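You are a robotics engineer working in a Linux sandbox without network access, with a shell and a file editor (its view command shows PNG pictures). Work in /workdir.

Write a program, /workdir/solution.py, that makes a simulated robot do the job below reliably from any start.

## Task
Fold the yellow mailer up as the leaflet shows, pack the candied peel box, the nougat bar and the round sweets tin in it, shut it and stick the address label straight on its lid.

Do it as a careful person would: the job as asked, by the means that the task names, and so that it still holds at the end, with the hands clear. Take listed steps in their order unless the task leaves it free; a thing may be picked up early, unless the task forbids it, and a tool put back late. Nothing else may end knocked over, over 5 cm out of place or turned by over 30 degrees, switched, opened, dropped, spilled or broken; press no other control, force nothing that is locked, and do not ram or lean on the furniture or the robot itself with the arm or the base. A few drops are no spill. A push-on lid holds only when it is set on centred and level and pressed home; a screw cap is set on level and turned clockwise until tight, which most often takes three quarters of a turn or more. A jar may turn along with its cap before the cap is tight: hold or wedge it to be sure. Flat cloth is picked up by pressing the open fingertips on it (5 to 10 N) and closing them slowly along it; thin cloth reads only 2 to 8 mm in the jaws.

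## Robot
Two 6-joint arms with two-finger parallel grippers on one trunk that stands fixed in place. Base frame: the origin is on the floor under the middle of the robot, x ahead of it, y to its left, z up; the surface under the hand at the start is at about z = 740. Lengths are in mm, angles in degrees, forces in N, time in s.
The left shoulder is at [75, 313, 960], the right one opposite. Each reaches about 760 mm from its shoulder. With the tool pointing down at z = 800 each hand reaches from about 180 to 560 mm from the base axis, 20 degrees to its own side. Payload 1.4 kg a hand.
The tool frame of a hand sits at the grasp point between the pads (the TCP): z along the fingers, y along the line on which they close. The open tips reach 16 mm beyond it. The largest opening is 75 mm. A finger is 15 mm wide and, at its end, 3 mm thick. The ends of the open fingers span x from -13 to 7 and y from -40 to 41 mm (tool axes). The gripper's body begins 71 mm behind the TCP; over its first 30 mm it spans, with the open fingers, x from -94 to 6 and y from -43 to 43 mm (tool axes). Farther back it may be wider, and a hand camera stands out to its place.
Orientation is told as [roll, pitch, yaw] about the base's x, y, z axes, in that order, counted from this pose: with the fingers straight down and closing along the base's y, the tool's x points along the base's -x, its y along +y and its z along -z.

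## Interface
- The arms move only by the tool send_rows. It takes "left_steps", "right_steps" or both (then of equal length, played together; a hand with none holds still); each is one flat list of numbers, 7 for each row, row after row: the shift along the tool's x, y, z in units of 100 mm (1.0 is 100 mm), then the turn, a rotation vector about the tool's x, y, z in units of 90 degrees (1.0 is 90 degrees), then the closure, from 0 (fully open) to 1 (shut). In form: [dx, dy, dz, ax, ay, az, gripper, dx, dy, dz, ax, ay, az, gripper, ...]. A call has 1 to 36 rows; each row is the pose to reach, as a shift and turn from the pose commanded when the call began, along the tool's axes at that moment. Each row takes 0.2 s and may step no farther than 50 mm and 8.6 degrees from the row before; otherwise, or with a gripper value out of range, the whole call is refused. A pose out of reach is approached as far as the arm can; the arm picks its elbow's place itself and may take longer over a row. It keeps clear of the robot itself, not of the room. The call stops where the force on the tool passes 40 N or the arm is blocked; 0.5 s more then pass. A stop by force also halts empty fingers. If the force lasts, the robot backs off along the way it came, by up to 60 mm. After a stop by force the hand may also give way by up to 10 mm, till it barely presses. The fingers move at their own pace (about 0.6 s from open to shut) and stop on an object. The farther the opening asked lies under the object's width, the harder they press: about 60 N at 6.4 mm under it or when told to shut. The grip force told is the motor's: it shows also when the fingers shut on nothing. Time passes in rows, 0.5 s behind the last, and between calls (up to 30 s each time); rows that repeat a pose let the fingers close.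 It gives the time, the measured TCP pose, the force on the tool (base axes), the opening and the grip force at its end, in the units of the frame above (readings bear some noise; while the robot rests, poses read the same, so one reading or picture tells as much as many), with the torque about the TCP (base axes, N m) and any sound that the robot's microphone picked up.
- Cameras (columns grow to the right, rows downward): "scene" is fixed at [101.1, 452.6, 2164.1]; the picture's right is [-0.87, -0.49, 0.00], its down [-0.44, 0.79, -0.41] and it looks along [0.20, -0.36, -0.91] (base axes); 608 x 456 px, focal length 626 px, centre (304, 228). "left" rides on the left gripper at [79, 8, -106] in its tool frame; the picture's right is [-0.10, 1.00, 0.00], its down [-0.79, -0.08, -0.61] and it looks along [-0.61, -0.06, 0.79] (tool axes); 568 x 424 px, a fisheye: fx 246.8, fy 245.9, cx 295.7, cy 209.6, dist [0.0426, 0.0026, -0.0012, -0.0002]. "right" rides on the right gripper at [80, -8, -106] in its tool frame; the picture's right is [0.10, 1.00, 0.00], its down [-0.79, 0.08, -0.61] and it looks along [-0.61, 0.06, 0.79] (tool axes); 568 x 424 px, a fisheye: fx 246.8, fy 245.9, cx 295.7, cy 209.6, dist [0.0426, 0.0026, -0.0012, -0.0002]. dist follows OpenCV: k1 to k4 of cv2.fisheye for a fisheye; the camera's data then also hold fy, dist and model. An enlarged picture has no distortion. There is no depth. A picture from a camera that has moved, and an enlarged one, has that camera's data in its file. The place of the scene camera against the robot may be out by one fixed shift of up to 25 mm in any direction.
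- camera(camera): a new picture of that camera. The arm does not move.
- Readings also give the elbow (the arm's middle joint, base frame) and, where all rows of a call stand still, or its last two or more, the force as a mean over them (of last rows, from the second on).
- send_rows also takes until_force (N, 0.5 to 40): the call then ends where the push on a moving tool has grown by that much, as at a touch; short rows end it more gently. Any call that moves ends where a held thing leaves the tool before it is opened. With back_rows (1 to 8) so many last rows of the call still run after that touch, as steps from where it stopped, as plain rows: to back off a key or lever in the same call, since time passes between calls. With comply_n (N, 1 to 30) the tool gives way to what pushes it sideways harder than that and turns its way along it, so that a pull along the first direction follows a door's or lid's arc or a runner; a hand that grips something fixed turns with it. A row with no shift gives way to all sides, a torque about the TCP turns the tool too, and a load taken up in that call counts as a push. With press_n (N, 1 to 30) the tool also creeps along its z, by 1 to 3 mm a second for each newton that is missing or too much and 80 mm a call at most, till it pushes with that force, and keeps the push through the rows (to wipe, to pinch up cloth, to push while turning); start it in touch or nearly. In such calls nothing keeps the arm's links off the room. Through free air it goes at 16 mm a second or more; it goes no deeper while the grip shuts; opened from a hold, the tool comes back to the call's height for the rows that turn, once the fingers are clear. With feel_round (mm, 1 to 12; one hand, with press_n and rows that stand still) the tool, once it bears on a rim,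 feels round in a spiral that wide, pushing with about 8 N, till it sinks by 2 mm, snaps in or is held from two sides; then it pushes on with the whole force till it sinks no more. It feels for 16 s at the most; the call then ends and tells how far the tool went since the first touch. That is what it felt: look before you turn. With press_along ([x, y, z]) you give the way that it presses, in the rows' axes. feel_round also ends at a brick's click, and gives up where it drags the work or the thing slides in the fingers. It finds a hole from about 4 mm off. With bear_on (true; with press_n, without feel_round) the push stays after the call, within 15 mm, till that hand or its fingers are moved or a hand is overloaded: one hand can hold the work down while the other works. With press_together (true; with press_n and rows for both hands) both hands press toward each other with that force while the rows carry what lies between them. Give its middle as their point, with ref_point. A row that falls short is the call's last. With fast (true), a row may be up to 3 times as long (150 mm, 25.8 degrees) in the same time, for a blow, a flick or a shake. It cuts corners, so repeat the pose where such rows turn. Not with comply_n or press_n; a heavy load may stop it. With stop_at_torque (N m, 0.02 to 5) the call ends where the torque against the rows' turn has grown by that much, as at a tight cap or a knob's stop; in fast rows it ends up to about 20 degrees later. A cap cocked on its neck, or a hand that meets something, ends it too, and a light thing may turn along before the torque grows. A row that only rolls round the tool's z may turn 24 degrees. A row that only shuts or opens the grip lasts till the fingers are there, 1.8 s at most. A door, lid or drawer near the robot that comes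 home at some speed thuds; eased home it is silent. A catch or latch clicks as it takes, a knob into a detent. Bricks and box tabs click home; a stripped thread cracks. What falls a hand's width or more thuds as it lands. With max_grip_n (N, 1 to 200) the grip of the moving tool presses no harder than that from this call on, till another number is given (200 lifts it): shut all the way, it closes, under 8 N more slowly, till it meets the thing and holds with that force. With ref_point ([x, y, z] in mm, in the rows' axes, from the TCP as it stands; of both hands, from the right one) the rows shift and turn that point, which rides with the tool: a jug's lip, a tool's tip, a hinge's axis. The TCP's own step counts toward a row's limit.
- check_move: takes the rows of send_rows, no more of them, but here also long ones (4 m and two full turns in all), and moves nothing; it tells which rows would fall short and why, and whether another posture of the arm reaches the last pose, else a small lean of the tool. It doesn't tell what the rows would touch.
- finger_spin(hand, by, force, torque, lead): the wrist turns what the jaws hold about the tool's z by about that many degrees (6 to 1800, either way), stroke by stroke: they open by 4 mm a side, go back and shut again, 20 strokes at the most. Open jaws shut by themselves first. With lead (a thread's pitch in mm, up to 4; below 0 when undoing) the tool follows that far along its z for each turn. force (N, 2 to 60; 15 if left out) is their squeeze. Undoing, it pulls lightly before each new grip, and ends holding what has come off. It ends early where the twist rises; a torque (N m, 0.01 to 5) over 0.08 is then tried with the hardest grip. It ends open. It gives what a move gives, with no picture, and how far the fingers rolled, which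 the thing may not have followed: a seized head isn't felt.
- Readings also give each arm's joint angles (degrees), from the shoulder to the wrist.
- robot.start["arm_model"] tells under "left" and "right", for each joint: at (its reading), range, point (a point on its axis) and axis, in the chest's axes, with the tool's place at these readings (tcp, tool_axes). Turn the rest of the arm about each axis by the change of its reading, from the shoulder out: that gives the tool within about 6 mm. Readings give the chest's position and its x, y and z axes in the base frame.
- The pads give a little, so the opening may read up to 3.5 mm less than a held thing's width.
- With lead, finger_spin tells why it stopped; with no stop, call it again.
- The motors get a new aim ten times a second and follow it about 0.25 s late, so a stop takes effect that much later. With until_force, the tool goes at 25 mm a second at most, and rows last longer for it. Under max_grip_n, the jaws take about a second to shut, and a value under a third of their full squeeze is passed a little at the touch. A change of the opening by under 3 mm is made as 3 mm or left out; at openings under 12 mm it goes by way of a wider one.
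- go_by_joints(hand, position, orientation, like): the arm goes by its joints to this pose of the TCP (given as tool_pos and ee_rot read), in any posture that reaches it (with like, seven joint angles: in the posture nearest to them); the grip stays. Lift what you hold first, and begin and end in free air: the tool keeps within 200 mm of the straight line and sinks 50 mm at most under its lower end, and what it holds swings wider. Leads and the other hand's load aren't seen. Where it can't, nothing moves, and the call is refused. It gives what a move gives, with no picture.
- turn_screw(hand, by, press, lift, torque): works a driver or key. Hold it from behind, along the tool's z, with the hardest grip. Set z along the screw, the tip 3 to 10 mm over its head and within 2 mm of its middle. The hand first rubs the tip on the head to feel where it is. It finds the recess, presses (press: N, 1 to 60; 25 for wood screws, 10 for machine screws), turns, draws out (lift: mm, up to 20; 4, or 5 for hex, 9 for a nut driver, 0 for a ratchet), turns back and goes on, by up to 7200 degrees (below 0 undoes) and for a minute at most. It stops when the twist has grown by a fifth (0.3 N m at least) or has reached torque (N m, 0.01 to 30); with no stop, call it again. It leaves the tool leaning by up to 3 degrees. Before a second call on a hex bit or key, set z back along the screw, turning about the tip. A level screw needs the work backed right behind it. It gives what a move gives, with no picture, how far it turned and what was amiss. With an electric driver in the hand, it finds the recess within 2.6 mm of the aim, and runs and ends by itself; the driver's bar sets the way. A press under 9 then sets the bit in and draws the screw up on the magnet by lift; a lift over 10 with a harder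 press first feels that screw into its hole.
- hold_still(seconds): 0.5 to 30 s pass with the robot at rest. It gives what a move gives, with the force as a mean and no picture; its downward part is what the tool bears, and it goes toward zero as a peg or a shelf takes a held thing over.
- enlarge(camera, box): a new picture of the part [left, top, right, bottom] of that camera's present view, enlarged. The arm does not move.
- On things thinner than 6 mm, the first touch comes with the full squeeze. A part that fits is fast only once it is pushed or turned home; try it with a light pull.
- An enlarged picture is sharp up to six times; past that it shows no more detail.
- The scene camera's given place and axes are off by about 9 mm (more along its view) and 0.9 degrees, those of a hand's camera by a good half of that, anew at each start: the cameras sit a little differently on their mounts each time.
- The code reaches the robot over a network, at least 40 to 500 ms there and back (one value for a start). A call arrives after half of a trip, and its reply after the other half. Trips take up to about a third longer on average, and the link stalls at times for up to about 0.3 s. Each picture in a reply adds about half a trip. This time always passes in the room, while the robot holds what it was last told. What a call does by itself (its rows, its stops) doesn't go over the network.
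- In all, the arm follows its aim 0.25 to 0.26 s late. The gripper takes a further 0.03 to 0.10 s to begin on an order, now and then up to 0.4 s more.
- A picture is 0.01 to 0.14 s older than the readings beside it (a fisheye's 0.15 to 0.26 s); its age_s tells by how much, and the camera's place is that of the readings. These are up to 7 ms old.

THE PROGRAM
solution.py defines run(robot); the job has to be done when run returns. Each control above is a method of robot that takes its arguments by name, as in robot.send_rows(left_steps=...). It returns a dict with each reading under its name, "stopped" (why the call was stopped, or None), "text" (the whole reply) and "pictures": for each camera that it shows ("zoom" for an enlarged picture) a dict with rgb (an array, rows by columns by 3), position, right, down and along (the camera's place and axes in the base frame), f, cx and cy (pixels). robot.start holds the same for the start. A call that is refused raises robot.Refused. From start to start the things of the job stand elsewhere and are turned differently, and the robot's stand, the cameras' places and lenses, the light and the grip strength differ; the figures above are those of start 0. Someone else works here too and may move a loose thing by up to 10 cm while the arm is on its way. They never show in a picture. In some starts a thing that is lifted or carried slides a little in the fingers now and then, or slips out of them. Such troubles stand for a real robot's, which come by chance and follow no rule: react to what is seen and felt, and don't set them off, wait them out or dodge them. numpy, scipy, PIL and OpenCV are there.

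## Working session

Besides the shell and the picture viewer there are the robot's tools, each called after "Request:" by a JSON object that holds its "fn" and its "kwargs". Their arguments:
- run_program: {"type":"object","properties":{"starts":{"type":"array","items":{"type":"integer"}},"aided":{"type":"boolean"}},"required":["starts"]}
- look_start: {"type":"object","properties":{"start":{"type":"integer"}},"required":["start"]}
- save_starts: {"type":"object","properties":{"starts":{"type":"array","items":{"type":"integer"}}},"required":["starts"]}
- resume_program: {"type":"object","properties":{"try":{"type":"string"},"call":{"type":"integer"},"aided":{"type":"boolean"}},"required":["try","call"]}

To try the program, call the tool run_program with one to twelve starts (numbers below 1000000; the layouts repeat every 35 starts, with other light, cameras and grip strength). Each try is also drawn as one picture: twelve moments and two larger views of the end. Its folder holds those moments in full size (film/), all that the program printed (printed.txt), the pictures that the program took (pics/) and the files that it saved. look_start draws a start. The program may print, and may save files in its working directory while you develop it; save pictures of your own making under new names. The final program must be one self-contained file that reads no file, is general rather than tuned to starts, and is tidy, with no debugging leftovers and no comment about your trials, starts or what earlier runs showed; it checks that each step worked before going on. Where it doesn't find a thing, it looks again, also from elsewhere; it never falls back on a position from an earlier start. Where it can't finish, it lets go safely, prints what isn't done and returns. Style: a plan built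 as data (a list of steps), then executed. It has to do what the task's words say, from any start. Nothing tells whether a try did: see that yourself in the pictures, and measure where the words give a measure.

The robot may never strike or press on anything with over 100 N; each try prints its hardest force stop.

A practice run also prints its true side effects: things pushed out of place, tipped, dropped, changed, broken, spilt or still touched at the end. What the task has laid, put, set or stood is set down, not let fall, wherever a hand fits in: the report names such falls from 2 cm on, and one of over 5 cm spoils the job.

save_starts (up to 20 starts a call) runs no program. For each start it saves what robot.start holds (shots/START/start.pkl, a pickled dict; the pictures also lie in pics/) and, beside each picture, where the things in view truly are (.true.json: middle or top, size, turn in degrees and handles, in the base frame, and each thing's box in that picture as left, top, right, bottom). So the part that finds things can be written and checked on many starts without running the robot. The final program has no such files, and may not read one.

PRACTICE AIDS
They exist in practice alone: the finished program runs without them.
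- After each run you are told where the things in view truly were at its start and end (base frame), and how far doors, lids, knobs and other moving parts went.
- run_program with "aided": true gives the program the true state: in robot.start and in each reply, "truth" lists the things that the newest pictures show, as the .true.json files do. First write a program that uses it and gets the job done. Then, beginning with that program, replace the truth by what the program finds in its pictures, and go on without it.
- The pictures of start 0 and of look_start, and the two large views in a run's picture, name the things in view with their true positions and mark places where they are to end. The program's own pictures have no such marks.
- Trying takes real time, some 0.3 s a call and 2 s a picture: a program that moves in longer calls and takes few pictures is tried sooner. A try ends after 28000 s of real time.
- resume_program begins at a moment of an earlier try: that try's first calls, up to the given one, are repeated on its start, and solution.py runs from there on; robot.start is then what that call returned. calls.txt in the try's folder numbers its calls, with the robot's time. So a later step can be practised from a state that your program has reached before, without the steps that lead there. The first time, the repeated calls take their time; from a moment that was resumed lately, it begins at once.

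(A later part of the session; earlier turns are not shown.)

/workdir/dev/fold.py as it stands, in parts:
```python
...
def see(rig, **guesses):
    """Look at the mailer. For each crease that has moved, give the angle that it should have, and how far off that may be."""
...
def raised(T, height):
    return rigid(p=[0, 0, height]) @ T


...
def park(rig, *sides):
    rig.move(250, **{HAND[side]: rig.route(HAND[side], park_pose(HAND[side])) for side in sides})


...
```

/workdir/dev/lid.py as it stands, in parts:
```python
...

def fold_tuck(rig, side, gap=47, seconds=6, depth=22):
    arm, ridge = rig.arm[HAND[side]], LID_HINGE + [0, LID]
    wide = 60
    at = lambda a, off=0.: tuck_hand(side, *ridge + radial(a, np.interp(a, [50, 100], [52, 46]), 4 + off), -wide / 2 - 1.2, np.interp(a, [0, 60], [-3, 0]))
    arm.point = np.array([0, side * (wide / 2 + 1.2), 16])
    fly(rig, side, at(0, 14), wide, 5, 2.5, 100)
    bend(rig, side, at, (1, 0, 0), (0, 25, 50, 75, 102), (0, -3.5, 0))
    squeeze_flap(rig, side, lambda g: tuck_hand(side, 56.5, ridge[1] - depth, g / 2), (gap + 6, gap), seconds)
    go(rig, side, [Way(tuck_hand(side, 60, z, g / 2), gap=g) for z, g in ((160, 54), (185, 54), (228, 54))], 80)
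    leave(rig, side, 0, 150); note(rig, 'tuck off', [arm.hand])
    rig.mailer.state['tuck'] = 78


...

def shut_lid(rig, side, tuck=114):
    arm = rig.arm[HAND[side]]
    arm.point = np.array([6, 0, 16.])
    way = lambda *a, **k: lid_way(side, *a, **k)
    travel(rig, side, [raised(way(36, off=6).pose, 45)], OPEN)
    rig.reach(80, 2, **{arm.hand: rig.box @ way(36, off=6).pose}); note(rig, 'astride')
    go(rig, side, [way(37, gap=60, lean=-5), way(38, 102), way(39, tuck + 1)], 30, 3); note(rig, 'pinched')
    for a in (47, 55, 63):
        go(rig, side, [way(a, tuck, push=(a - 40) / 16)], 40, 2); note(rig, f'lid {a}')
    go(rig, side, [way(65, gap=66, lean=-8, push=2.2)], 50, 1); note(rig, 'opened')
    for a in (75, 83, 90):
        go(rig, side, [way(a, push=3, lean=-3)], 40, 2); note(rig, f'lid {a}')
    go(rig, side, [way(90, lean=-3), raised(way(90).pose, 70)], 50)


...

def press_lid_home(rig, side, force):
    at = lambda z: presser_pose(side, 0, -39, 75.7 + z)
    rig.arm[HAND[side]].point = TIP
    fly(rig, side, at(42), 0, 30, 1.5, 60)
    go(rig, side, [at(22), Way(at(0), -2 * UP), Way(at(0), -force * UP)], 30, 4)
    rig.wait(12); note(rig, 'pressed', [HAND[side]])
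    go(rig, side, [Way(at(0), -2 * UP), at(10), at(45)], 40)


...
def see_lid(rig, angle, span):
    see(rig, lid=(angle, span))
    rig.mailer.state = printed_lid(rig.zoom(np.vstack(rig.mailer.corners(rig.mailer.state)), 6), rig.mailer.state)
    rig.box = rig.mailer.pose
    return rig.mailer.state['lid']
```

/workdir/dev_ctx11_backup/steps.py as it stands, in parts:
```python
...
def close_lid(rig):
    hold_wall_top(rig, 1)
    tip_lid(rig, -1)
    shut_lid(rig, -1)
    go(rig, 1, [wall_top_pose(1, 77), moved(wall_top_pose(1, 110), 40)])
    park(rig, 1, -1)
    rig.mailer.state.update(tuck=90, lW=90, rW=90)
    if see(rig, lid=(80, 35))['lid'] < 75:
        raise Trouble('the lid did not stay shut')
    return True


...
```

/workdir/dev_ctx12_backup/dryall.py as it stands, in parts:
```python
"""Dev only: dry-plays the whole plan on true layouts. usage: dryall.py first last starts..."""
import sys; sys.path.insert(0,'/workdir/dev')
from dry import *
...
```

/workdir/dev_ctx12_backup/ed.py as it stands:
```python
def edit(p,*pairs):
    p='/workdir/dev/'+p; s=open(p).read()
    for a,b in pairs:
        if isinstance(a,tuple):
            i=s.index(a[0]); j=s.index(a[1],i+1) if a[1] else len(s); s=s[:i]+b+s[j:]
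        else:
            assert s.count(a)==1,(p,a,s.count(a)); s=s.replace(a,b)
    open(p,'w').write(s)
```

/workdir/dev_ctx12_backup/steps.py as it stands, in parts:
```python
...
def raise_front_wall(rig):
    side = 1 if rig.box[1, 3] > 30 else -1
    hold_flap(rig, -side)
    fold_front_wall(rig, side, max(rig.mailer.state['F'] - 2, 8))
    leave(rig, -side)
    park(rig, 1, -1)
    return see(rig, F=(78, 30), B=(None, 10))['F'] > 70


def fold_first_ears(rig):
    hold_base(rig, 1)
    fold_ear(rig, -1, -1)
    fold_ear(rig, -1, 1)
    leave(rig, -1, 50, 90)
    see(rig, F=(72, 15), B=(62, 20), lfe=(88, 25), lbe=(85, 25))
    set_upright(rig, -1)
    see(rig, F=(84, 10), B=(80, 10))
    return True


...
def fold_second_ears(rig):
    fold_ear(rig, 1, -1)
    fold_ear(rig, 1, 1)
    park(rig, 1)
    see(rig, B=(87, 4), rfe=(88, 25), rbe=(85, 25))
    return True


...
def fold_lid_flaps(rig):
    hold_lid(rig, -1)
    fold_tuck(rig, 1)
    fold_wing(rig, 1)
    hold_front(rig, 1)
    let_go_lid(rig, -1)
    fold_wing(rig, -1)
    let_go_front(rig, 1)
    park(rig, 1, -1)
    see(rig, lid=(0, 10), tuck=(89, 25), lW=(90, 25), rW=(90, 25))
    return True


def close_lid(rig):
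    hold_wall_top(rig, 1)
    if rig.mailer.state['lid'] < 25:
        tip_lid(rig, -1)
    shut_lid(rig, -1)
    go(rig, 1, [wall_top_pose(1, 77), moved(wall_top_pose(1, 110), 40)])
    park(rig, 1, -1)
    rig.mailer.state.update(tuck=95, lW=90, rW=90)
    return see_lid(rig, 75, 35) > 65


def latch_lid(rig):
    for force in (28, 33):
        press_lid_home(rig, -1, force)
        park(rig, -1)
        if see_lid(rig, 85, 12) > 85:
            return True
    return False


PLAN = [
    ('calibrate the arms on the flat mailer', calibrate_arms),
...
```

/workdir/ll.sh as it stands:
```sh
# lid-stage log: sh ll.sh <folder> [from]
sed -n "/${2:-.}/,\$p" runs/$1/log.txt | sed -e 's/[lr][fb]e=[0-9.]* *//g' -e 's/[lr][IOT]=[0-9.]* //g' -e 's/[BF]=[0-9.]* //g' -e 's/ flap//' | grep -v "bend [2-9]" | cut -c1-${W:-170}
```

```bash
cd /workdir; cat > /tmp/e1.py <<'EOF'
import sys; sys.path.insert(0,'/workdir/dev')
from ed import edit
edit('lid.py',
("def fold_tuck(rig, side, gap=47, seconds=6, depth=22):\n",'def fold_tuck(rig, side, gap=47, seconds=6, depth=20):\n    """Fold the tuck no farther than it needs to get in: it has to spring against the front wall to keep the lid shut."""\n'),
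("def shut_lid(rig, side, tuck=114):","def shut_lid(rig, side, tuck=120):"),
("raised(way(36, off=6).pose, 45)","raised(way(34, off=6).pose, 50)"),
("rig.box @ way(36, off=6).pose","rig.box @ way(34, off=6).pose"),
("[way(37, gap=60, lean=-5), way(38, 102), way(39, tuck + 1)]","[way(34, gap=60, lean=-3), way(34, 102), way(35, tuck)]"),
("for a in (47, 55, 63):","for a in (43, 51, 59):"),
("rig.mailer.state['tuck'] = 78","rig.mailer.state['tuck'] = 72"),
("def press_lid_home(rig, side, force):","def press_lid_home(rig, side, force=10):"),
)
edit('steps.py',
("tuck=(89, 25), lW","tuck=(72, 8), lW"),
("rig.mailer.state.update(tuck=95, lW=90, rW=90)\n    return see_lid(rig, 75, 35) > 65","rig.mailer.state.update(tuck=90, lW=90, rW=90)\n    return see_lid(rig, 72, 15) > 60"),
(("def latch_lid(rig):","PLAN = ["),'''def latch_lid(rig):
    if rig.mailer.state['lid'] < 87:
        press_lid_home(rig, -1)
        park(rig, -1)
        see_lid(rig, 85, 5)
    return rig.mailer.state['lid'] > 83


'''),
("    return see(rig, F=(78, 30), B=(None, 10))['F'] > 70\n","    if see(rig, F=(60, 30), B=(None, 10))['F'] < 66:\n        return False\n    rig.mailer.state['F'] = 82\n    return True\n"),
("see(rig, F=(72, 15), B=(62, 20), lfe=(88, 25), lbe=(85, 25))","see(rig, F=(70, 2), B=(62, 20), lfe=(70, 30), lbe=(70, 30))"),
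("see(rig, F=(84, 10), B=(80, 10))","see(rig, F=(84, 2), B=(80, 10))"),
("rfe=(88, 25), rbe=(85, 25))","rfe=(70, 30), rbe=(70, 30))"),
)
EOF
python3 /tmp/e1.py; cp /tmp/sol_full.py solution.py; grep -h "== 8" runs/06[15]*/log.txt | cut -c1-120; grep -h -B1 "== 8" runs/06[15]*/log.txt | grep SEE | cut -c1-140;  python3 dev/dryall.py 8 18 16 | tail -3
```

```text
== 8 fold the front wall up call 193 t=481.2 box=410,-31,-83,t0 lI=22 rI=22
== 8 fold the front wall up call 154 t=355.1 box=387,-70,-95,t0 lI=19 rI=23
== 8 fold the front wall up call 144 t=330.8 box=415,-20,-90,t0 lI=22 rI=22
== 8 fold the front wall up call 168 t=382.6 F=80 box=408,152,-87,t0 lI=21
== 8 fold the front wall up call 169 t=434.4 box=409,50,-90,t0 lI=22 rI=16
== 8 fold the front wall up call 142 t=375.5 box=411,-48,-91,t0 lI=22 rI=22
== 8 fold the front wall up call 158 t=416.5 box=407,-63,-91,t0 lI=19 rI=22
== 8 fold the front wall up call 157 t=372.6 box=406,-16,-90,t0 lI=21 rI=22
== 8 fold the front wall up call 142 t=328.0 box=415,-16,-88,t0 lI=22 rI=22
== 8 fold the front wall up call 163 t=377.1 F=81 box=407,146,-88,t0 lI=21
== 8 fold the front wall up call 162 t=425.3 box=408,57,-91,t0 lI=22 rI=16
193 SEE 0.79 x=401 y=-38 yaw=-84 F=83 B=77 | box=410,-31,-83,t0 lI=22 rI=22
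154 SEE 0.86 x=403 y=-62 yaw=-93 F=79 B=76 | box=387,-70,-95,t0 lI=19 rI=23
144 SEE 0.46 x=405 y=-11 yaw=-88 F=248 B=78 | box=415,-20,-90,t0 lI=22 rI=22
168 SEE 0.72 x=401 y=156 yaw=-86 F=101 B=76 | F=80 box=408,152,-87,t0 lI=21
169 SEE 0.86 x=403 y=60 yaw=-89 F=84 B=78 | box=409,50,-90,t0 lI=22 rI=16
142 SEE 0.88 x=400 y=-56 yaw=-92 F=86 B=77 | box=411,-48,-91,t0 lI=22 rI=22
158 SEE 0.63 x=404 y=-66 yaw=-92 F=262 B=78 | box=407,-63,-91,t0 lI=19 rI=22
157 SEE 0.67 x=407 y=-17 yaw=-91 F=82 B=77 | box=406,-16,-90,t0 lI=21 rI=22
142 SEE 0.81 x=403 y=-7 yaw=-86 F=80 B=79 | box=415,-16,-88,t0 lI=22 rI=22
163 SEE 0.70 x=401 y=150 yaw=-87 F=261 B=77 | F=81 box=407,146,-88,t0 lI=21
162 SEE 0.88 x=402 y=67 yaw=-90 F=84 B=78 | box=408,57,-91,t0 lI=22 rI=16
room 290.19719305734014 -314.1331639765966 634.4625500045736
16 604 662s 
```

Request:
{"fn": "run_program", "kwargs": {"starts": [0,1,3,4,5,6,9,12], "aided": true}}

```text
start 0: the program ran to its end; ended at 1033 s after 531 calls; force stops 0; side effects: none; picture: runs/069_start0/film.png
truly, at the start (base frame, mm): yellow mailer middle [423.0, -44.0, 741.0], turned -100.0 degrees; candied peel box middle [534.0, 341.0, 757.0], turned -175.0 degrees; yellow mailer inside top [427.0, -44.0, 743.0], turned -100.0 degrees; nougat bar middle [547.0, 262.0, 757.0], turned -168.0 degrees; round sweets tin middle [522.0, 420.0, 757.0], turned -171.0 degrees; address label middle [373.0, -462.0, 815.0], turned -88.0 degrees; yellow mailer front wall middle [334.0, -27.0, 741.0], turned to 0.0 degrees (shut 90.0, open 0.0); yellow mailer right front ear middle [316.0, -135.0, 741.0], turned to -0.0 degrees (shut 90.0, open 0.0); yellow mailer right outer wall middle [400.0, -167.0, 741.0], turned to -0.0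 degrees (shut 90.0, open 0.0); yellow mailer left front ear middle [355.0, 80.0, 741.0], turned to -0.0 degrees (shut 90.0, open 0.0); yellow mailer right wall top middle [393.0, -206.0, 741.0], turned to 0.0 degrees (shut 90.0, open 0.0); yellow mailer right inner wall middle [386.0, -244.0, 741.0], turned to 0.0 degrees (shut 90.0, open 0.0); yellow mailer left outer wall middle [445.0, 79.0, 741.0], turned to -0.0 degrees (shut 90.0, open 0.0); yellow mailer right back ear middle [491.0, -167.0, 741.0], turned to 0.0 degrees (shut 90.0, open 0.0); yellow mailer back wall middle [512.0, -60.0, 741.0], turned to -0.0 degrees (shut 90.0, open 0.0); yellow mailer left wall top middle [453.0, 118.0, 741.0], turned to 0.0 degrees (shut 90.0, open 0.0)
truly, at the end (base frame, mm): yellow mailer middle [418.0, 16.0, 741.0], turned -65.0 degrees; nougat bar middle [412.0, 17.0, 768.0], turned 115.0 degrees; address label middle [432.0, 0.0, 814.0], turned -66.0 degrees; label feeder middle [416.0, -460.0, 777.0], turned -88.0 degrees; order board middle [535.0, 341.0, 744.0], turned -171.0 degrees; yellow mailer left wall top middle [382.0, 94.0, 815.0], turned to 89.7 degrees (shut 90.0, open 0.0); yellow mailer left outer wall middle [381.0, 97.0, 778.0], turned to 89.6 degrees (shut 90.0, open 0.0)
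truly, parts that move: yellow mailer front wall turns from 90 (shut) to 0 (open) degrees: 0 at the start, 0 to 138.8 on the way, 89.3 at the end; yellow mailer right front ear turns from 90 (shut) to 0 (open) degrees: -0 at the start, -5.6 to 163.3 on the way, 89.7 at the end; yellow mailer right outer wall turns from 90 (shut) to 0 (open) degrees: -0 at the start, -0 to 90.4 on the way, 89.6 at the end; yellow mailer left front ear turns from 90 (shut) to 0 (open) degrees: -0 at the start, -5.6 to 161.6 on the way, 89.6 at the end; yellow mailer right wall top turns from 90 (shut) to 0 (open) degrees: 0 at the start, -0.4 to 89.9 on the way, 89 at the end; yellow mailer right inner wall turns from 90 (shut) to 0 (open) degrees: 0 at the start, 0 to 132.9 on the way, 90.4 at the end; yellow mailer left outer wall turns from 90 (shut) to 0 (open) degrees: -0 at the start, -0 to 90.4 on the way, 89.6 at the end; yellow mailer right back ear turns from 90 (shut) to 0 (open) degrees: 0 at the start, -7.8 to 164.5 on the way, 89.5 at the end
all done

start 1: the program ran to its end; ended at 1109 s after 491 calls; force stops 0; side effects: none; picture: runs/069_start1/film.png
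truly, at the start (base frame, mm): yellow mailer middle [364.0, -58.0, 741.0], turned -70.0 degrees; candied peel box middle [401.0, 362.0, 757.0], turned -128.0 degrees; yellow mailer inside top [368.0, -56.0, 743.0], turned -70.0 degrees; nougat bar middle [467.0, 317.0, 757.0], turned -121.0 degrees; round sweets tin middle [335.0, 407.0, 757.0], turned -124.0 degrees; address label middle [409.0, -397.0, 815.0], turned -105.0 degrees; yellow mailer front wall middle [279.0, -88.0, 741.0], turned to 0.0 degrees (shut 90.0, open 0.0); yellow mailer right front ear middle [317.0, -190.0, 741.0], turned to -0.0 degrees (shut 90.0, open 0.0); yellow mailer right outer wall middle [407.0, -175.0, 741.0], turned to -0.0 degrees (shut 90.0, open 0.0); yellow mailer left front ear middle [243.0, 15.0, 741.0], turned to -0.0 degrees (shut 90.0, open 0.0); yellow mailer back wall middle [449.0, -27.0, 741.0], turned to -0.0 degrees (shut 90.0, open 0.0); yellow mailer right wall top middle [420.0, -213.0, 741.0], turned to 0.0 degrees (shut 90.0, open 0.0); yellow mailer left outer wall middle [322.0, 60.0, 741.0], turned to -0.0 degrees (shut 90.0, open 0.0); yellow mailer right back ear middle [485.0, -130.0, 741.0], turned to 0.0 degrees (shut 90.0, open 0.0); yellow mailer right inner wall middle [433.0, -250.0, 741.0], turned to 0.0 degrees (shut 90.0, open 0.0); yellow mailer left back ear middle [411.0, 75.0, 741.0], turned to 0.0 degrees (shut 90.0, open 0.0)
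truly, at the end (base frame, mm): yellow mailer middle [404.0, 17.0, 741.0], turned -89.0 degrees; nougat bar middle [396.0, 24.0, 768.0], turned 91.0 degrees; address label middle [409.0, -397.0, 815.0], turned -105.0 degrees; label feeder middle [451.0, -409.0, 777.0], turned -105.0 degrees; order board middle [401.0, 362.0, 744.0], turned -124.0 degrees; yellow mailer left wall top middle [402.0, 102.0, 815.0], turned to 88.4 degrees (shut 90.0, open 0.0); yellow mailer left lid wing middle [397.0, 95.0, 824.0], turned to 88.6 degrees (shut 90.0, open 0.0)
truly, parts that move: yellow mailer front wall turns from 90 (shut) to 0 (open) degrees: 0 at the start, 0 to 137.3 on the way, 90.7 at the end; yellow mailer right front ear turns from 90 (shut) to 0 (open) degrees: -0 at the start, -3.3 to 163.4 on the way, 89.5 at the end; yellow mailer right outer wall turns from 90 (shut) to 0 (open) degrees: -0 at the start, -0.1 to 90.4 on the way, 89.6 at the end; yellow mailer left front ear turns from 90 (shut) to 0 (open) degrees: -0 at the start, -3.3 to 170.5 on the way, 89.5 at the end; yellow mailer back wall turns from 90 (shut) to 0 (open) degrees: -0 at the start, -0 to 137 on the way, 90.9 at the end; yellow mailer right wall top turns from 90 (shut) to 0 (open) degrees: 0 at the start, -0.3 to 90.1 on the way, 89.4 at the end; yellow mailer left outer wall turns from 90 (shut) to 0 (open) degrees: -0 at the start, -0 to 90.5 on the way, 89.6 at the end; yellow mailer right back ear turns from 90 (shut) to 0 (open) degrees: 0 at the start, -3.3 to 163.2 on the way, 89.5 at the end
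gave up 17 tuck the lid in

start 3: the program ran to its end; ended at 972 s after 485 calls; force stops 0; side effects: none; picture: runs/069_start3/film.png
truly, at the start (base frame, mm): yellow mailer middle [444.0, -46.0, 741.0], turned -58.0 degrees; candied peel box middle [415.0, 360.0, 757.0], turned 104.0 degrees; yellow mailer inside top [448.0, -44.0, 743.0], turned -58.0 degrees; nougat bar middle [339.0, 335.0, 757.0], turned 111.0 degrees; round sweets tin middle [491.0, 385.0, 757.0], turned 108.0 degrees; address label middle [469.0, -386.0, 815.0], turned -90.0 degrees; order board middle [415.0, 360.0, 744.0], turned 108.0 degrees; yellow mailer left inner wall middle [335.0, 127.0, 741.0], turned to 0.0 degrees (shut 90.0, open 0.0); label feeder middle [512.0, -386.0, 777.0], turned -90.0 degrees; yellow mailer left wall top middle [356.0, 93.0, 741.0], turned to 0.0 degrees (shut 90.0, open 0.0); yellow mailer left outer wall middle [378.0, 60.0, 741.0], turned to -0.0 degrees (shut 90.0, open 0.0); yellow mailer left back ear middle [462.0, 94.0, 741.0], turned to 0.0 degrees (shut 90.0, open 0.0); yellow mailer right front ear middle [427.0, -186.0, 741.0], turned to -0.0 degrees (shut 90.0, open 0.0); yellow mailer left lid wing middle [540.0, 138.0, 741.0], turned to 0.0 degrees (shut 90.0, open 0.0); yellow mailer left front ear middle [311.0, -1.0, 741.0], turned to -0.0 degrees (shut 90.0, open 0.0); yellow mailer right inner wall middle [553.0, -218.0, 741.0], turned to 0.0 degrees (shut 90.0, open 0.0)
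truly, at the end (base frame, mm): yellow mailer middle [396.0, 18.0, 741.0], turned -93.0 degrees; nougat bar middle [392.0, 22.0, 768.0], turned 88.0 degrees; round sweets tin middle [383.0, -16.0, 751.0], turned 104.0 degrees; address label middle [469.0, -386.0, 815.0], turned -90.0 degrees; order board middle [415.0, 360.0, 744.0], turned 108.0 degrees; label feeder middle [512.0, -386.0, 777.0], turned -90.0 degrees; yellow mailer left wall top middle [401.0, 103.0, 815.0], turned to 89.9 degrees (shut 90.0, open 0.0); yellow mailer left lid wing middle [395.0, 94.0, 825.0], turned to 92.0 degrees (shut 90.0, open 0.0); yellow mailer left outer wall middle [401.0, 106.0, 778.0], turned to 89.6 degrees (shut 90.0, open 0.0); yellow mailer left inner wall middle [400.0, 99.0, 779.0], turned to 89.5 degrees (shut 90.0, open 0.0)
truly, parts that move: yellow mailer left inner wall turns from 90 (shut) to 0 (open) degrees: 0 at the start, 0 to 134.4 on the way, 89.5 at the end; yellow mailer left wall top turns from 90 (shut) to 0 (open) degrees: 0 at the start, -0.3 to 92.1 on the way, 89.9 at the end; yellow mailer left outer wall turns from 90 (shut) to 0 (open) degrees: -0 at the start, -0 to 90.4 on the way, 89.6 at the end; yellow mailer left back ear turns from 90 (shut) to 0 (open) degrees: 0 at the start, -8.7 to 149.7 on the way, 89.5 at the end; yellow mailer right front ear turns from 90 (shut) to 0 (open) degrees: -0 at the start, -3.6 to 163.8 on the way, 89.5 at the end; yellow mailer left lid wing turns from 90 (shut) to 0 (open) degrees: 0 at the start, -0.1 to 156.7 on the way, 92 at the end; yellow mailer left front ear turns from 90 (shut) to 0 (open) degrees: -0 at the start, -3.6 to 171.6 on the way, 89.5 at the end; yellow mailer right inner wall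 turns from 90 (shut) to 0 (open) degrees: 0 at the start, 0 to 134.2 on the way, 90.7 at the end
gave up 17 tuck the lid in

start 4: the program ran to its end; ended at 203 s after 106 calls; force stops 0; side effects: none; picture: runs/069_start4/film.png
truly, at the start (base frame, mm): yellow mailer middle [312.0, 138.0, 741.0], turned -106.0 degrees; candied peel box middle [298.0, 523.0, 757.0], turned -96.0 degrees; yellow mailer inside top [316.0, 137.0, 743.0], turned -106.0 degrees; nougat bar middle [378.0, 520.0, 757.0], turned -89.0 degrees; round sweets tin middle [218.0, 526.0, 757.0], turned -92.0 degrees; address label middle [332.0, -235.0, 815.0], turned -85.0 degrees; yellow mailer right outer wall middle [278.0, 18.0, 741.0], turned to -0.0 degrees (shut 90.0, open 0.0); yellow mailer right wall top middle [267.0, -20.0, 741.0], turned to 0.0 degrees (shut 90.0, open 0.0); yellow mailer right inner wall middle [256.0, -58.0, 741.0], turned to 0.0 degrees (shut 90.0, open 0.0); yellow mailer right front ear middle [197.0, 58.0, 741.0], turned to -0.0 degrees (shut 90.0, open 0.0); yellow mailer right back ear middle [368.0, 9.0, 741.0], turned to 0.0 degrees (shut 90.0, open 0.0); yellow mailer front wall middle [226.0, 163.0, 741.0], turned to 0.0 degrees (shut 90.0, open 0.0); yellow mailer back wall middle [400.0, 114.0, 741.0], turned to -0.0 degrees (shut 90.0, open 0.0); order board middle [298.0, 523.0, 744.0], turned -92.0 degrees; yellow mailer right lid wing middle [456.0, -11.0, 741.0], turned to 0.0 degrees (shut 90.0, open 0.0); label feeder middle [375.0, -231.0, 777.0], turned -85.0 degrees
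truly, at the end (base frame, mm): yellow mailer middle [324.0, 149.0, 742.0], turned -89.0 degrees; candied peel box middle [298.0, 523.0, 757.0], turned -96.0 degrees; yellow mailer inside top [328.0, 149.0, 743.0], turned -89.0 degrees; nougat bar middle [378.0, 520.0, 757.0], turned -89.0 degrees; round sweets tin middle [218.0, 526.0, 757.0], turned -92.0 degrees; address label middle [332.0, -235.0, 815.0], turned -85.0 degrees; yellow mailer left wall top middle [319.0, 314.0, 742.0], turned to -0.4 degrees (shut 90.0, open 0.0); yellow mailer left back ear middle [410.0, 260.0, 742.0], turned to 0.0 degrees (shut 90.0, open 0.0); yellow mailer left outer wall middle [320.0, 274.0, 742.0], turned to 0.0 degrees (shut 90.0, open 0.0); yellow mailer left inner wall middle [318.0, 350.0, 755.0], turned to 22.2 degrees (shut 90.0, open 0.0); yellow mailer right front ear middle [237.0, 38.0, 742.0], turned to 0.0 degrees (shut 90.0, open 0.0); yellow mailer right inner wall middle [329.0, -52.0, 755.0], turned to 22.7 degrees (shut 90.0, open 0.0); yellow mailer right wall top middle [328.0, -16.0, 742.0], turned to -0.1 degrees (shut 90.0, open 0.0); yellow mailer right outer wall middle [327.0, 24.0, 742.0], turned to 0.0 degrees (shut 90.0, open 0.0); yellow mailer left lid wing middle [500.0, 258.0, 742.0], turned to 0.1 degrees (shut 90.0, open 0.0); yellow mailer left front ear middle [232.0, 256.0, 742.0], turned to 0.2 degrees (shut 90.0, open 0.0)
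truly, parts that move: yellow mailer right outer wall turns from 90 (shut) to 0 (open) degrees: -0 at the start, -0 to 0.1 on the way, 0 at the end; yellow mailer right wall top turns from 90 (shut) to 0 (open) degrees: 0 at the start, -0.2 to 0.3 on the way, -0.1 at the end; yellow mailer right inner wall turns from 90 (shut) to 0 (open) degrees: 0 at the start, 0 to 46.4 on the way, 22.7 at the end; yellow mailer right front ear turns from 90 (shut) to 0 (open) degrees: -0 at the start, -0 to -0 on the way, 0 at the end; yellow mailer right back ear turns from 90 (shut) to 0 (open) degrees: 0 at the start, 0 to 0.1 on the way, 0.1 at the end; yellow mailer front wall turns from 90 (shut) to 0 (open) degrees: 0 at the start, 0 to 0.3 on the way, 0 at the end; yellow mailer back wall turns from 90 (shut) to 0 (open) degrees: -0 at the start, -0.1 to -0 on the way, -0 at the end; yellow mailer right lid wing turns from 90 (shut) to 0 (open) degrees: 0 at the start, 0 to 0 on the way, 0 at the end
stopped 4 Trouble('a hand met something in its way')

start 5: the program ran to its end; ended at 1127 s after 542 calls; force stops 0; side effects: none; picture: runs/069_start5/film.png
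truly, at the start (base frame, mm): yellow mailer middle [391.0, 70.0, 741.0], turned -109.0 degrees; candied peel box middle [471.0, 428.0, 757.0], turned -23.0 degrees; yellow mailer inside top [395.0, 68.0, 743.0], turned -109.0 degrees; nougat bar middle [496.0, 504.0, 757.0], turned -16.0 degrees; round sweets tin middle [446.0, 352.0, 757.0], turned -19.0 degrees; address label middle [383.0, -334.0, 815.0], turned -84.0 degrees; yellow mailer right front ear middle [271.0, -3.0, 741.0], turned to -0.0 degrees (shut 90.0, open 0.0); yellow mailer left front ear middle [343.0, 202.0, 741.0], turned to -0.0 degrees (shut 90.0, open 0.0); yellow mailer right outer wall middle [349.0, -48.0, 741.0], turned to -0.0 degrees (shut 90.0, open 0.0); yellow mailer right wall top middle [336.0, -86.0, 741.0], turned to 0.0 degrees (shut 90.0, open 0.0); yellow mailer left inner wall middle [459.0, 262.0, 741.0], turned to 0.0 degrees (shut 90.0, open 0.0); yellow mailer right inner wall middle [323.0, -123.0, 741.0], turned to 0.0 degrees (shut 90.0, open 0.0); yellow mailer left wall top middle [446.0, 225.0, 741.0], turned to 0.0 degrees (shut 90.0, open 0.0); yellow mailer left outer wall middle [433.0, 188.0, 741.0], turned to -0.0 degrees (shut 90.0, open 0.0); yellow mailer front wall middle [306.0, 100.0, 741.0], turned to 0.0 degrees (shut 90.0, open 0.0); yellow mailer right back ear middle [439.0, -63.0, 741.0], turned to 0.0 degrees (shut 90.0, open 0.0)
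truly, at the end (base frame, mm): yellow mailer middle [411.0, 11.0, 741.0], turned -66.0 degrees; yellow mailer inside top [414.0, 12.0, 743.0], turned -66.0 degrees; nougat bar middle [406.0, 13.0, 768.0], turned -66.0 degrees; address label middle [418.0, -7.0, 814.0], turned -65.0 degrees; label feeder middle [425.0, -330.0, 777.0], turned -84.0 degrees; order board middle [471.0, 428.0, 744.0], turned -19.0 degrees; yellow mailer left wall top middle [376.0, 89.0, 815.0], turned to 88.2 degrees (shut 90.0, open 0.0); yellow mailer left outer wall middle [375.0, 92.0, 778.0], turned to 89.6 degrees (shut 90.0, open 0.0)
truly, parts that move: yellow mailer right front ear turns from 90 (shut) to 0 (open) degrees: -0 at the start, -6.7 to 163.4 on the way, 89.8 at the end; yellow mailer left front ear turns from 90 (shut) to 0 (open) degrees: -0 at the start, -6.7 to 167.6 on the way, 89.8 at the end; yellow mailer right outer wall turns from 90 (shut) to 0 (open) degrees: -0 at the start, -0 to 90.4 on the way, 89.6 at the end; yellow mailer right wall top turns from 90 (shut) to 0 (open) degrees: 0 at the start, -0.3 to 90.4 on the way, 89.9 at the end; yellow mailer left inner wall turns from 90 (shut) to 0 (open) degrees: 0 at the start, 0 to 132.1 on the way, 91.2 at the end; yellow mailer right inner wall turns from 90 (shut) to 0 (open) degrees: 0 at the start, 0 to 136.5 on the way, 89.5 at the end; yellow mailer left wall top turns from 90 (shut) to 0 (open) degrees: 0 at the start, -0.3 to 90.6 on the way, 88.2 at the end; yellow mailer left outer wall turns from 90 (shut) to 0 (open) degrees: -0 at the start, -0 to 90.4 on the way, 89.6 at the end
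all done

start 6: the program ran to its end; ended at 1115 s after 515 calls; force stops 0; side effects: none; picture: runs/069_start6/film.png
truly, at the start (base frame, mm): yellow mailer middle [356.0, 56.0, 741.0], turned -71.0 degrees; candied peel box middle [445.0, 373.0, 757.0], turned 95.0 degrees; yellow mailer inside top [360.0, 57.0, 743.0], turned -71.0 degrees; nougat bar middle [366.0, 359.0, 757.0], turned 102.0 degrees; round sweets tin middle [524.0, 386.0, 757.0], turned 99.0 degrees; address label middle [416.0, -367.0, 815.0], turned -83.0 degrees; yellow mailer right front ear middle [307.0, -76.0, 741.0], turned to -0.0 degrees (shut 90.0, open 0.0); yellow mailer front wall middle [271.0, 27.0, 741.0], turned to -0.0 degrees (shut 90.0, open 0.0); yellow mailer left inner wall middle [291.0, 249.0, 741.0], turned to 0.0 degrees (shut 90.0, open 0.0); yellow mailer left wall top middle [303.0, 212.0, 741.0], turned to 0.0 degrees (shut 90.0, open 0.0); yellow mailer left back ear middle [406.0, 188.0, 741.0], turned to 0.0 degrees (shut 90.0, open 0.0); yellow mailer left outer wall middle [316.0, 174.0, 741.0], turned to -0.0 degrees (shut 90.0, open 0.0); order board middle [445.0, 373.0, 744.0], turned 99.0 degrees; yellow mailer right outer wall middle [396.0, -63.0, 741.0], turned to -0.0 degrees (shut 90.0, open 0.0); yellow mailer left lid wing middle [492.0, 212.0, 741.0], turned to 0.0 degrees (shut 90.0, open 0.0); yellow mailer right wall top middle [409.0, -100.0, 741.0], turned to 0.0 degrees (shut 90.0, open 0.0)
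truly, at the end (base frame, mm): yellow mailer middle [395.0, 4.0, 741.0], turned -92.0 degrees; nougat bar middle [390.0, 7.0, 768.0], turned 88.0 degrees; address label middle [393.0, -17.0, 814.0], turned -94.0 degrees; label feeder middle [459.0, -362.0, 777.0], turned -83.0 degrees; order board middle [468.0, 364.0, 744.0], turned 109.0 degrees; yellow mailer left wall top middle [398.0, 89.0, 815.0], turned to 90.1 degrees (shut 90.0, open 0.0); yellow mailer left front ear middle [367.0, 90.0, 777.0], turned to 89.5 degrees (shut 90.0, open 0.0)
truly, parts that move: yellow mailer right front ear turns from 90 (shut) to 0 (open) degrees: -0 at the start, -6.7 to 163.3 on the way, 89.7 at the end; yellow mailer front wall turns from 90 (shut) to 0 (open) degrees: -0 at the start, -0 to 139.5 on the way, 89.3 at the end; yellow mailer left inner wall turns from 90 (shut) to 0 (open) degrees: 0 at the start, -0.3 to 133.8 on the way, 89.3 at the end; yellow mailer left wall top turns from 90 (shut) to 0 (open) degrees: 0 at the start, -0.3 to 91.6 on the way, 90.1 at the end; yellow mailer left back ear turns from 90 (shut) to 0 (open) degrees: 0 at the start, -7.4 to 154.7 on the way, 89.5 at the end; yellow mailer left outer wall turns from 90 (shut) to 0 (open) degrees: -0 at the start, -0 to 90.3 on the way, 89.6 at the end; yellow mailer right outer wall turns from 90 (shut) to 0 (open) degrees: -0 at the start, -0 to 90.4 on the way, 89.6 at the end; yellow mailer left lid wing turns from 90 (shut) to 0 (open) degrees: 0 at the start, 0 to 150 on the way, 89.2 at the end
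all done

start 9: the program ran to its end; ended at 1285 s after 573 calls; force stops 0; side effects: none; picture: runs/069_start9/film.png
truly, at the start (base frame, mm): yellow mailer middle [435.0, 34.0, 741.0], turned -83.0 degrees; candied peel box middle [438.0, 418.0, 757.0], turned -110.0 degrees; yellow mailer inside top [439.0, 34.0, 743.0], turned -83.0 degrees; nougat bar middle [515.0, 396.0, 757.0], turned -103.0 degrees; round sweets tin middle [361.0, 440.0, 757.0], turned -106.0 degrees; address label middle [381.0, -294.0, 815.0], turned -79.0 degrees; label feeder middle [423.0, -286.0, 777.0], turned -79.0 degrees; yellow mailer right inner wall middle [458.0, -169.0, 741.0], turned to 0.0 degrees (shut 90.0, open 0.0); order board middle [438.0, 418.0, 744.0], turned -106.0 degrees; yellow mailer right wall top middle [453.0, -130.0, 741.0], turned to 0.0 degrees (shut 90.0, open 0.0); yellow mailer right front ear middle [359.0, -84.0, 741.0], turned to -0.0 degrees (shut 90.0, open 0.0); yellow mailer right outer wall middle [449.0, -90.0, 741.0], turned to -0.0 degrees (shut 90.0, open 0.0); yellow mailer left inner wall middle [412.0, 237.0, 741.0], turned to 0.0 degrees (shut 90.0, open 0.0); yellow mailer left wall top middle [416.0, 198.0, 741.0], turned to 0.0 degrees (shut 90.0, open 0.0); yellow mailer right back ear middle [536.0, -64.0, 741.0], turned to 0.0 degrees (shut 90.0, open 0.0)
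truly, at the end (base frame, mm): yellow mailer middle [416.0, 10.0, 741.0], turned -66.0 degrees; nougat bar middle [409.0, 12.0, 768.0], turned 113.0 degrees; address label middle [423.0, -8.0, 814.0], turned -67.0 degrees; order board middle [438.0, 418.0, 744.0], turned -106.0 degrees; label feeder middle [423.0, -286.0, 777.0], turned -79.0 degrees; yellow mailer left wall top middle [382.0, 88.0, 815.0], turned to 86.6 degrees (shut 90.0, open 0.0); yellow mailer left outer wall middle [380.0, 92.0, 778.0], turned to 89.6 degrees (shut 90.0, open 0.0); yellow mailer left inner wall middle [383.0, 85.0, 779.0], turned to 92.8 degrees (shut 90.0, open 0.0)
truly, parts that move: yellow mailer right inner wall turns from 90 (shut) to 0 (open) degrees: 0 at the start, 0 to 104.8 on the way, 98.6 at the end; yellow mailer right wall top turns from 90 (shut) to 0 (open) degrees: 0 at the start, -0.4 to 97.3 on the way, 80.7 at the end; yellow mailer right front ear turns from 90 (shut) to 0 (open) degrees: -0 at the start, -5.7 to 163.7 on the way, 89.6 at the end; yellow mailer right outer wall turns from 90 (shut) to 0 (open) degrees: -0 at the start, -0.1 to 90.3 on the way, 89.7 at the end; yellow mailer left inner wall turns from 90 (shut) to 0 (open) degrees: 0 at the start, -0.1 to 132.4 on the way, 92.8 at the end; yellow mailer left wall top turns from 90 (shut) to 0 (open) degrees: 0 at the start, -0.3 to 88.6 on the way, 86.6 at the end; yellow mailer right back ear turns from 90 (shut) to 0 (open) degrees: 0 at the start, -6.7 to 152.5 on the way, 89.5 at the end; yellow mailer left front ear turns from 90 (shut) to 0 (open) degrees: -0 at the start, -5.7 to 172 on the way, 90 at the end
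all done

start 12: the program ran to its end; ended at 1241 s after 551 calls; force stops 0; side effects: none; picture: runs/069_start12/film.png
truly, at the start (base frame, mm): yellow mailer middle [369.0, -47.0, 741.0], turned -120.0 degrees; candied peel box middle [438.0, 334.0, 757.0], turned 175.0 degrees; yellow mailer inside top [372.0, -49.0, 743.0], turned -120.0 degrees; nougat bar middle [436.0, 254.0, 757.0], turned -178.0 degrees; round sweets tin middle [440.0, 414.0, 757.0], turned 179.0 degrees; address label middle [327.0, -414.0, 815.0], turned -68.0 degrees; yellow mailer right front ear middle [237.0, -97.0, 741.0], turned to -0.0 degrees (shut 90.0, open 0.0); yellow mailer front wall middle [291.0, -2.0, 741.0], turned to 0.0 degrees (shut 90.0, open 0.0); yellow mailer right outer wall middle [307.0, -155.0, 741.0], turned to -0.0 degrees (shut 90.0, open 0.0); yellow mailer right wall top middle [287.0, -190.0, 741.0], turned to 0.0 degrees (shut 90.0, open 0.0); yellow mailer right inner wall middle [267.0, -224.0, 741.0], turned to 0.0 degrees (shut 90.0, open 0.0); yellow mailer right back ear middle [392.0, -186.0, 741.0], turned to 0.0 degrees (shut 90.0, open 0.0); yellow mailer left front ear middle [346.0, 92.0, 741.0], turned to -0.0 degrees (shut 90.0, open 0.0); yellow mailer back wall middle [447.0, -92.0, 741.0], turned to -0.0 degrees (shut 90.0, open 0.0); order board middle [438.0, 334.0, 744.0], turned 179.0 degrees; yellow mailer left outer wall middle [431.0, 62.0, 741.0], turned to -0.0 degrees (shut 90.0, open 0.0)
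truly, at the end (base frame, mm): yellow mailer middle [408.0, 23.0, 741.0], turned -66.0 degrees; nougat bar middle [403.0, 27.0, 768.0], turned 114.0 degrees; round sweets tin middle [412.0, -13.0, 751.0], turned -156.0 degrees; address label middle [416.0, 4.0, 814.0], turned -64.0 degrees; label feeder middle [367.0, -398.0, 777.0], turned -68.0 degrees; order board middle [439.0, 334.0, 744.0], turned 179.0 degrees; yellow mailer left wall top middle [374.0, 101.0, 815.0], turned to 88.7 degrees (shut 90.0, open 0.0); yellow mailer left outer wall middle [372.0, 104.0, 778.0], turned to 89.6 degrees (shut 90.0, open 0.0); yellow mailer left front ear middle [346.0, 89.0, 777.0], turned to 89.8 degrees (shut 90.0, open 0.0); yellow mailer left inner wall middle [375.0, 97.0, 779.0], turned to 90.7 degrees (shut 90.0, open 0.0)
truly, parts that move: yellow mailer right front ear turns from 90 (shut) to 0 (open) degrees: -0 at the start, -5.3 to 163.3 on the way, 89.7 at the end; yellow mailer front wall turns from 90 (shut) to 0 (open) degrees: 0 at the start, 0 to 138.6 on the way, 89.3 at the end; yellow mailer right outer wall turns from 90 (shut) to 0 (open) degrees: -0 at the start, -0.1 to 90.4 on the way, 89.6 at the end; yellow mailer right wall top turns from 90 (shut) to 0 (open) degrees: 0 at the start, -0.3 to 90.1 on the way, 88.7 at the end; yellow mailer right inner wall turns from 90 (shut) to 0 (open) degrees: 0 at the start, 0 to 133.1 on the way, 90.7 at the end; yellow mailer right back ear turns from 90 (shut) to 0 (open) degrees: 0 at the start, -6.7 to 159.2 on the way, 89.5 at the end; yellow mailer left front ear turns from 90 (shut) to 0 (open) degrees: -0 at the start, -5.3 to 166.7 on the way, 89.8 at the end; yellow mailer back wall turns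 from 90 (shut) to 0 (open) degrees: -0 at the start, -0 to 139.2 on the way, 91 at the end
all done
```

```bash
cd /workdir; for s in 1 3; do echo S$s; sh ll.sh 069_start$s "== 15" | sed -e 's/ r:([^|]*|/ |/' -e 's/box=[^ ]* //' | grep -v -e dwelt -e "bend" ; done; echo S4; sh ll.sh 069_start4 "== 3" | head -30
```

```text
S1
== 15 pack the nougat bar call 378 t=855.4 
394 squeezed l:(-57,49,138) e(3,-5,-2) L(-66,2) w2.5 f1 | lW=1.7 tuck=118 
397 tuck off | tuck=70 
408 squeezed l:(-57,50,138) e(3,-4,-2) L(-66,2) w2.5 f2 | rW=153 tuck=70 
410 wing off | rW=90 tuck=70 
430 squeezed l:(-52,16,129) e(-4,-1,2) L(-54,5) w19.8 f5 | lW=149 tuck=70 
432 wing off l:(-192,9,130) e(1,2,4) L(-55,4) w48.8 f4 | 
437 SEE 0.59 x=386 y=10 yaw=-89 lid=1 tuck=72 lW=94 rW=90 | lW=88 
== 16 fold the lid's wings and tuck in call 437 t=995.7 lW=88 
451 tipped l:(0,-9,114) e(-5,9,-4) L(-29,-9) w0.0 f5 | lW=89 lid=58 rW=90 tuck=70 
452 off l:(7,20,177) e(2,4,-2) L(-30,-9) w0.0 f3 | lW=88 lid=32 rW=90 tuck=69 
456 astride l:(6,-17,136) e(1,-0,-0) L(-30,0) w75.0 f4 | lW=88 lid=35 rW=90 tuck=82 
457 pinched l:(7,-5,127) e(2,-2,-2) L(-30,-9) w36.5 f3 | lW=88 lid=47 rW=90 tuck=98 
458 lid 43 l:(6,-12,118) e(1,-2,-3) L(-30,-17) w36.8 f3 | lW=89 lid=53 rW=90 tuck=95 
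459 lid 51 l:(7,-18,109) e(2,-2,-3) L(-30,-25) w36.5 f4 | lW=89 lid=60 rW=90 tuck=95 
460 lid 59 l:(7,-22,97) e(2,-1,-4) L(-30,-33) w36.8 f4 | lW=89 lid=66 rW=90 tuck=94 
461 opened l:(5,-40,99) e(0,2,-2) L(-30,-9) w66.2 f2 | lW=89 lid=67 rW=90 tuck=70 
462 lid 75 l:(6,-47,88) e(1,4,-4) L(-30,-4) w75.0 f2 | lW=89 lid=77 rW=90 tuck=70 
463 lid 83 l:(5,-49,80) e(-0,4,-2) L(-30,-4) w75.0 f4 | lW=89 lid=83 rW=90 tuck=68 
464 lid 90 l:(5,-50,77) e(-0,3,3) L(-30,-4) w75.0 f8 | lid=86 rW=90 tuck=58 
468 SEE 0.36 x=393 y=11 yaw=-90 lid=83 | lW=88 
lid 0.69 50 0.8 -1.6 -0.4
FAILED 17 tuck the lid in
478 astride l:(3,-16,137) e(-2,1,1) L(-30,-0) w75.0 f1 | lW=88 lid=50 rW=90 tuck=58 
479 pinched l:(4,-20,121) e(-1,-17,-8) L(-29,-5) w37.0 f3 | lW=89 lid=62 rW=90 tuck=77 
480 lid 43 l:(3,-27,111) e(-2,-17,-10) L(-29,-13) w37.0 f1 | lW=89 lid=69 rW=90 tuck=77 
481 lid 51 l:(4,-31,99) e(-1,-15,-13) L(-29,-21) w37.0 f3 | lW=89 lid=77 rW=90 tuck=77 
482 lid 59 l:(4,-37,89) e(-1,-16,-12) L(-29,-29) w37.0 f4 | lid=82 rW=90 tuck=75 
483 opened l:(2,-46,95) e(-3,-4,-6) L(-29,-8) w65.8 f2 | lW=89 lid=70 rW=90 tuck=70 
484 lid 75 l:(2,-52,86) e(-3,-1,-6) L(-29,-3) w75.0 f2 | lW=89 lid=79 rW=90 tuck=70 
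485 lid 83 l:(3,-54,79) e(-2,-1,-3) L(-29,-3) w75.0 f5 | lid=84 rW=90 tuck=64 
486 lid 90 l:(3,-54,77) e(-2,-1,3) L(-29,-3) w74.8 f9 | lid=86 rW=90 tuck=57 
490 SEE 0.31 x=394 y=7 yaw=-90 lid=80 | lW=89 
lid 0.7 52 1.6 2.4 -0.4
FAILED 17 tuck the lid in
S3
== 15 pack the nougat bar call 379 t=757.4 
392 squeezed l:(-59,50,139) e(1,-4,-1) L(-66,1) w2.2 f1 | tuck=123 
395 tuck off | tuck=71 
404 squeezed l:(-61,50,139) e(-1,-4,-1) L(-66,1) w2.2 f2 | lid=-1.7 rW=150 tuck=71 
406 wing off | lid=-1.7 rW=88 tuck=71 
425 squeezed l:(-50,14,132) e(-2,-3,5) L(-55,5) w19.5 f5 | lW=157 tuck=70 
427 wing off l:(-192,9,131) e(1,2,5) L(-56,4) w48.0 f3 | lW=92 
432 SEE 0.74 x=384 y=26 yaw=-91 lid=-1 tuck=67 lW=93 rW=69 | lW=92 
== 16 fold the lid's wings and tuck in call 432 t=874.9 lW=92 
446 tipped l:(2,-14,121) e(-3,4,3) L(-30,-9) w0.0 f5 | lW=92 lid=58 rW=89 tuck=70 
447 off l:(9,19,186) e(4,3,7) L(-31,-9) w0.0 f2 | lid=32 rW=89 tuck=70 
451 astride l:(6,-17,135) e(1,-0,-1) L(-30,0) w75.0 f4 | lW=92 lid=35 rW=89 tuck=84 
452 pinched l:(4,-8,128) e(-1,-5,-1) L(-30,-8) w36.9 f3 | lW=92 lid=40 rW=89 tuck=118 
453 lid 43 l:(4,-14,119) e(-1,-4,-2) L(-30,-16) w36.9 f3 | lW=92 lid=49 rW=89 tuck=119 
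454 lid 51 l:(4,-20,109) e(-1,-4,-3) L(-30,-25) w37.2 f3 | lW=92 lid=57 rW=89 tuck=119 
455 lid 59 l:(4,-23,96) e(-1,-2,-5) L(-30,-32) w37.2 f5 | lW=92 lid=66 rW=89 tuck=120 
456 opened l:(6,-34,101) e(1,8,0) L(-30,-10) w65.7 f3 | lW=92 lid=60 rW=89 tuck=81 
457 lid 75 l:(6,-41,93) e(1,10,1) L(-30,-5) w75.0 f4 | lW=92 lid=71 rW=89 tuck=71 
458 lid 83 l:(7,-44,84) e(2,9,2) L(-30,-5) w75.0 f4 | lW=92 lid=79 rW=89 tuck=70 
459 lid 90 l:(7,-45,78) e(2,8,4) L(-30,-5) w75.0 f7 | lW=92 lid=85 rW=89 tuck=61 
463 SEE 0.39 x=382 y=26 yaw=-91 lid=60 | lW=92 
lid 0.55 48 0.8 0.8 -0.4
FAILED 17 tuck the lid in
472 astride l:(5,-16,137) e(-0,1,1) L(-30,-0) w75.0 f1 | lW=92 lid=48 rW=88 tuck=61 
473 pinched l:(2,-19,122) e(-3,-16,-7) L(-29,-6) w35.6 f2 | lW=92 lid=54 rW=89 tuck=98 
474 lid 43 l:(2,-24,114) e(-3,-14,-7) L(-29,-14) w35.6 f2 | lW=92 lid=61 rW=89 tuck=98 
475 lid 51 l:(2,-32,103) e(-3,-16,-9) L(-28,-21) w35.6 f4 | lW=92 lid=69 rW=89 tuck=91 
476 lid 59 l:(3,-38,90) e(-2,-17,-11) L(-28,-29) w35.6 f6 | lW=92 lid=76 rW=89 tuck=86 
477 opened l:(2,-45,97) e(-3,-3,-4) L(-29,-8) w66.3 f2 | lW=92 lid=70 rW=89 tuck=71 
478 lid 75 l:(2,-52,88) e(-3,-1,-4) L(-29,-3) w75.0 f3 | lW=92 lid=79 rW=89 tuck=70 
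479 lid 83 l:(2,-53,82) e(-3,-0,-0) L(-29,-3) w75.0 f4 | lW=92 lid=84 rW=89 tuck=67 
480 lid 90 l:(2,-54,78) e(-3,-1,4) L(-29,-3) w74.7 f9 | lid=86 rW=89 tuck=56 
484 SEE 0.39 x=382 y=26 yaw=-91 lid=63 | lW=92 
lid 0.55 52 0.8 -0.0 -0.4
FAILED 17 tuck the lid in
S4
== 3 lift the right side call 82 t=153.9 box=343,142,-93,t0 lI=22
83 SEE 0.87 x=335 y=146 yaw=-92 | box=343,142,-93,t0 lI=22
87 pressed l:(-145,60,1) e(-2,3,1) L(0,-0) w0.0 f5 r:(154,-67,1) e(10,-10,1) L(-2,2) w0.0 f9 | box=343,142,-93,t0 
88 lag l:(-141,55,-0) e(2,-3,-0) L(0,1) w0.0 f4 r:(149,-68,1) e(6,-10,1) L(-1,2) w0.0 f9 | box=346,144,-92,t0 
89 slid l:(-142,55,0) e(2,-2,-1) L(0,1) w0.0 f3 r:(147,-67,1) e(4,-10,0) L(-0,2) w0.0 f5 | box=346,144,-92,t0 
92 SEE 0.87 x=337 y=148 yaw=-90 | box=345,144,-91,t0 lI=22
   !98 send_rows None ["left hand out of reach, approached as far as the arm can: row 6 (row 6: the arm would meet the robot's body; short by 4.0 mm and 1.0 degrees)"]
98 down l:(-48,-84,3) e(0,-0,-0) L(0,-1) w74.8 f19 | box=345,144,-91,t0 
   !99 send_rows None ["left hand out of reach, approached as far as the arm can: row 1 (row 1: the arm would meet the robot's body; short by 4.0 mm and 0.0 degrees)"]
99 shut l:(-48,-57,3) e(0,-0,-0) L(0,-2) w64.8 f21 | box=344,144,-91,t0 
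   !100 send_rows None ["left hand out of reach, approached as far as the arm can: row 3 (row 3: the arm would meet the robot's body; short by 7.0 mm and 2.0 degrees)"]
100 top 50 l:(-49,-58,0) e(-0,0,-0) L(1,-1) w64.2 f30 | box=344,144,-91,t0 
104 SEE 0.85 x=316 y=153 yaw=-88 F=-1 | box=324,149,-89,t0 lI=22
FAILED 4 lift the front wall
105 SEE 0.85 x=316 y=153 yaw=-88 | box=324,149,-89,t0 lI=22
   miss 106 {'right': array([ 8., -1.,  1.]), 'left': array([17.,  2., 45.])}
FAILED 4 Traceback (most recent call last):
  File "/workdir/dev/harness.py", line 102, in execute
    if step(rig, *args): break
       ~~~~^^^^^^^^^^^^
  File "/workdir/dev/steps.py", line 44, in raise_flap
    place_blank(rig, *room)
    ~~~~~~~~~~~^^^^^^^^^^^^
  File "/workdir/dev/steps.py", line 39, in place_blank
    slide_blank(rig, flat_pose(x, y, -90), max(rig.far, x + 301))
    ~~~~~~~~~~~^^^^^^^^^^^^^^^^^^^^^^^^^^^^^^^^^^^^^^^^^^^^^^^^^^
  File "/workdir/dev/fold.py", line 120, in slide_blank
    slide(rig, path, corner(way), lambda side: np.array([-side * 2.2, -way * side * 1.2, -3]))
    ~~~~~^^^^^^^^^^^^^^^^^^^^^^^^^^^^^^^^^^^^^^^^^^^^^^^^^^^^^^^^^^^^^^^^^^^^^^^^^^^^^^^^^^^^^
  File "/workdir/dev/fold.py", line 94, in slide
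```

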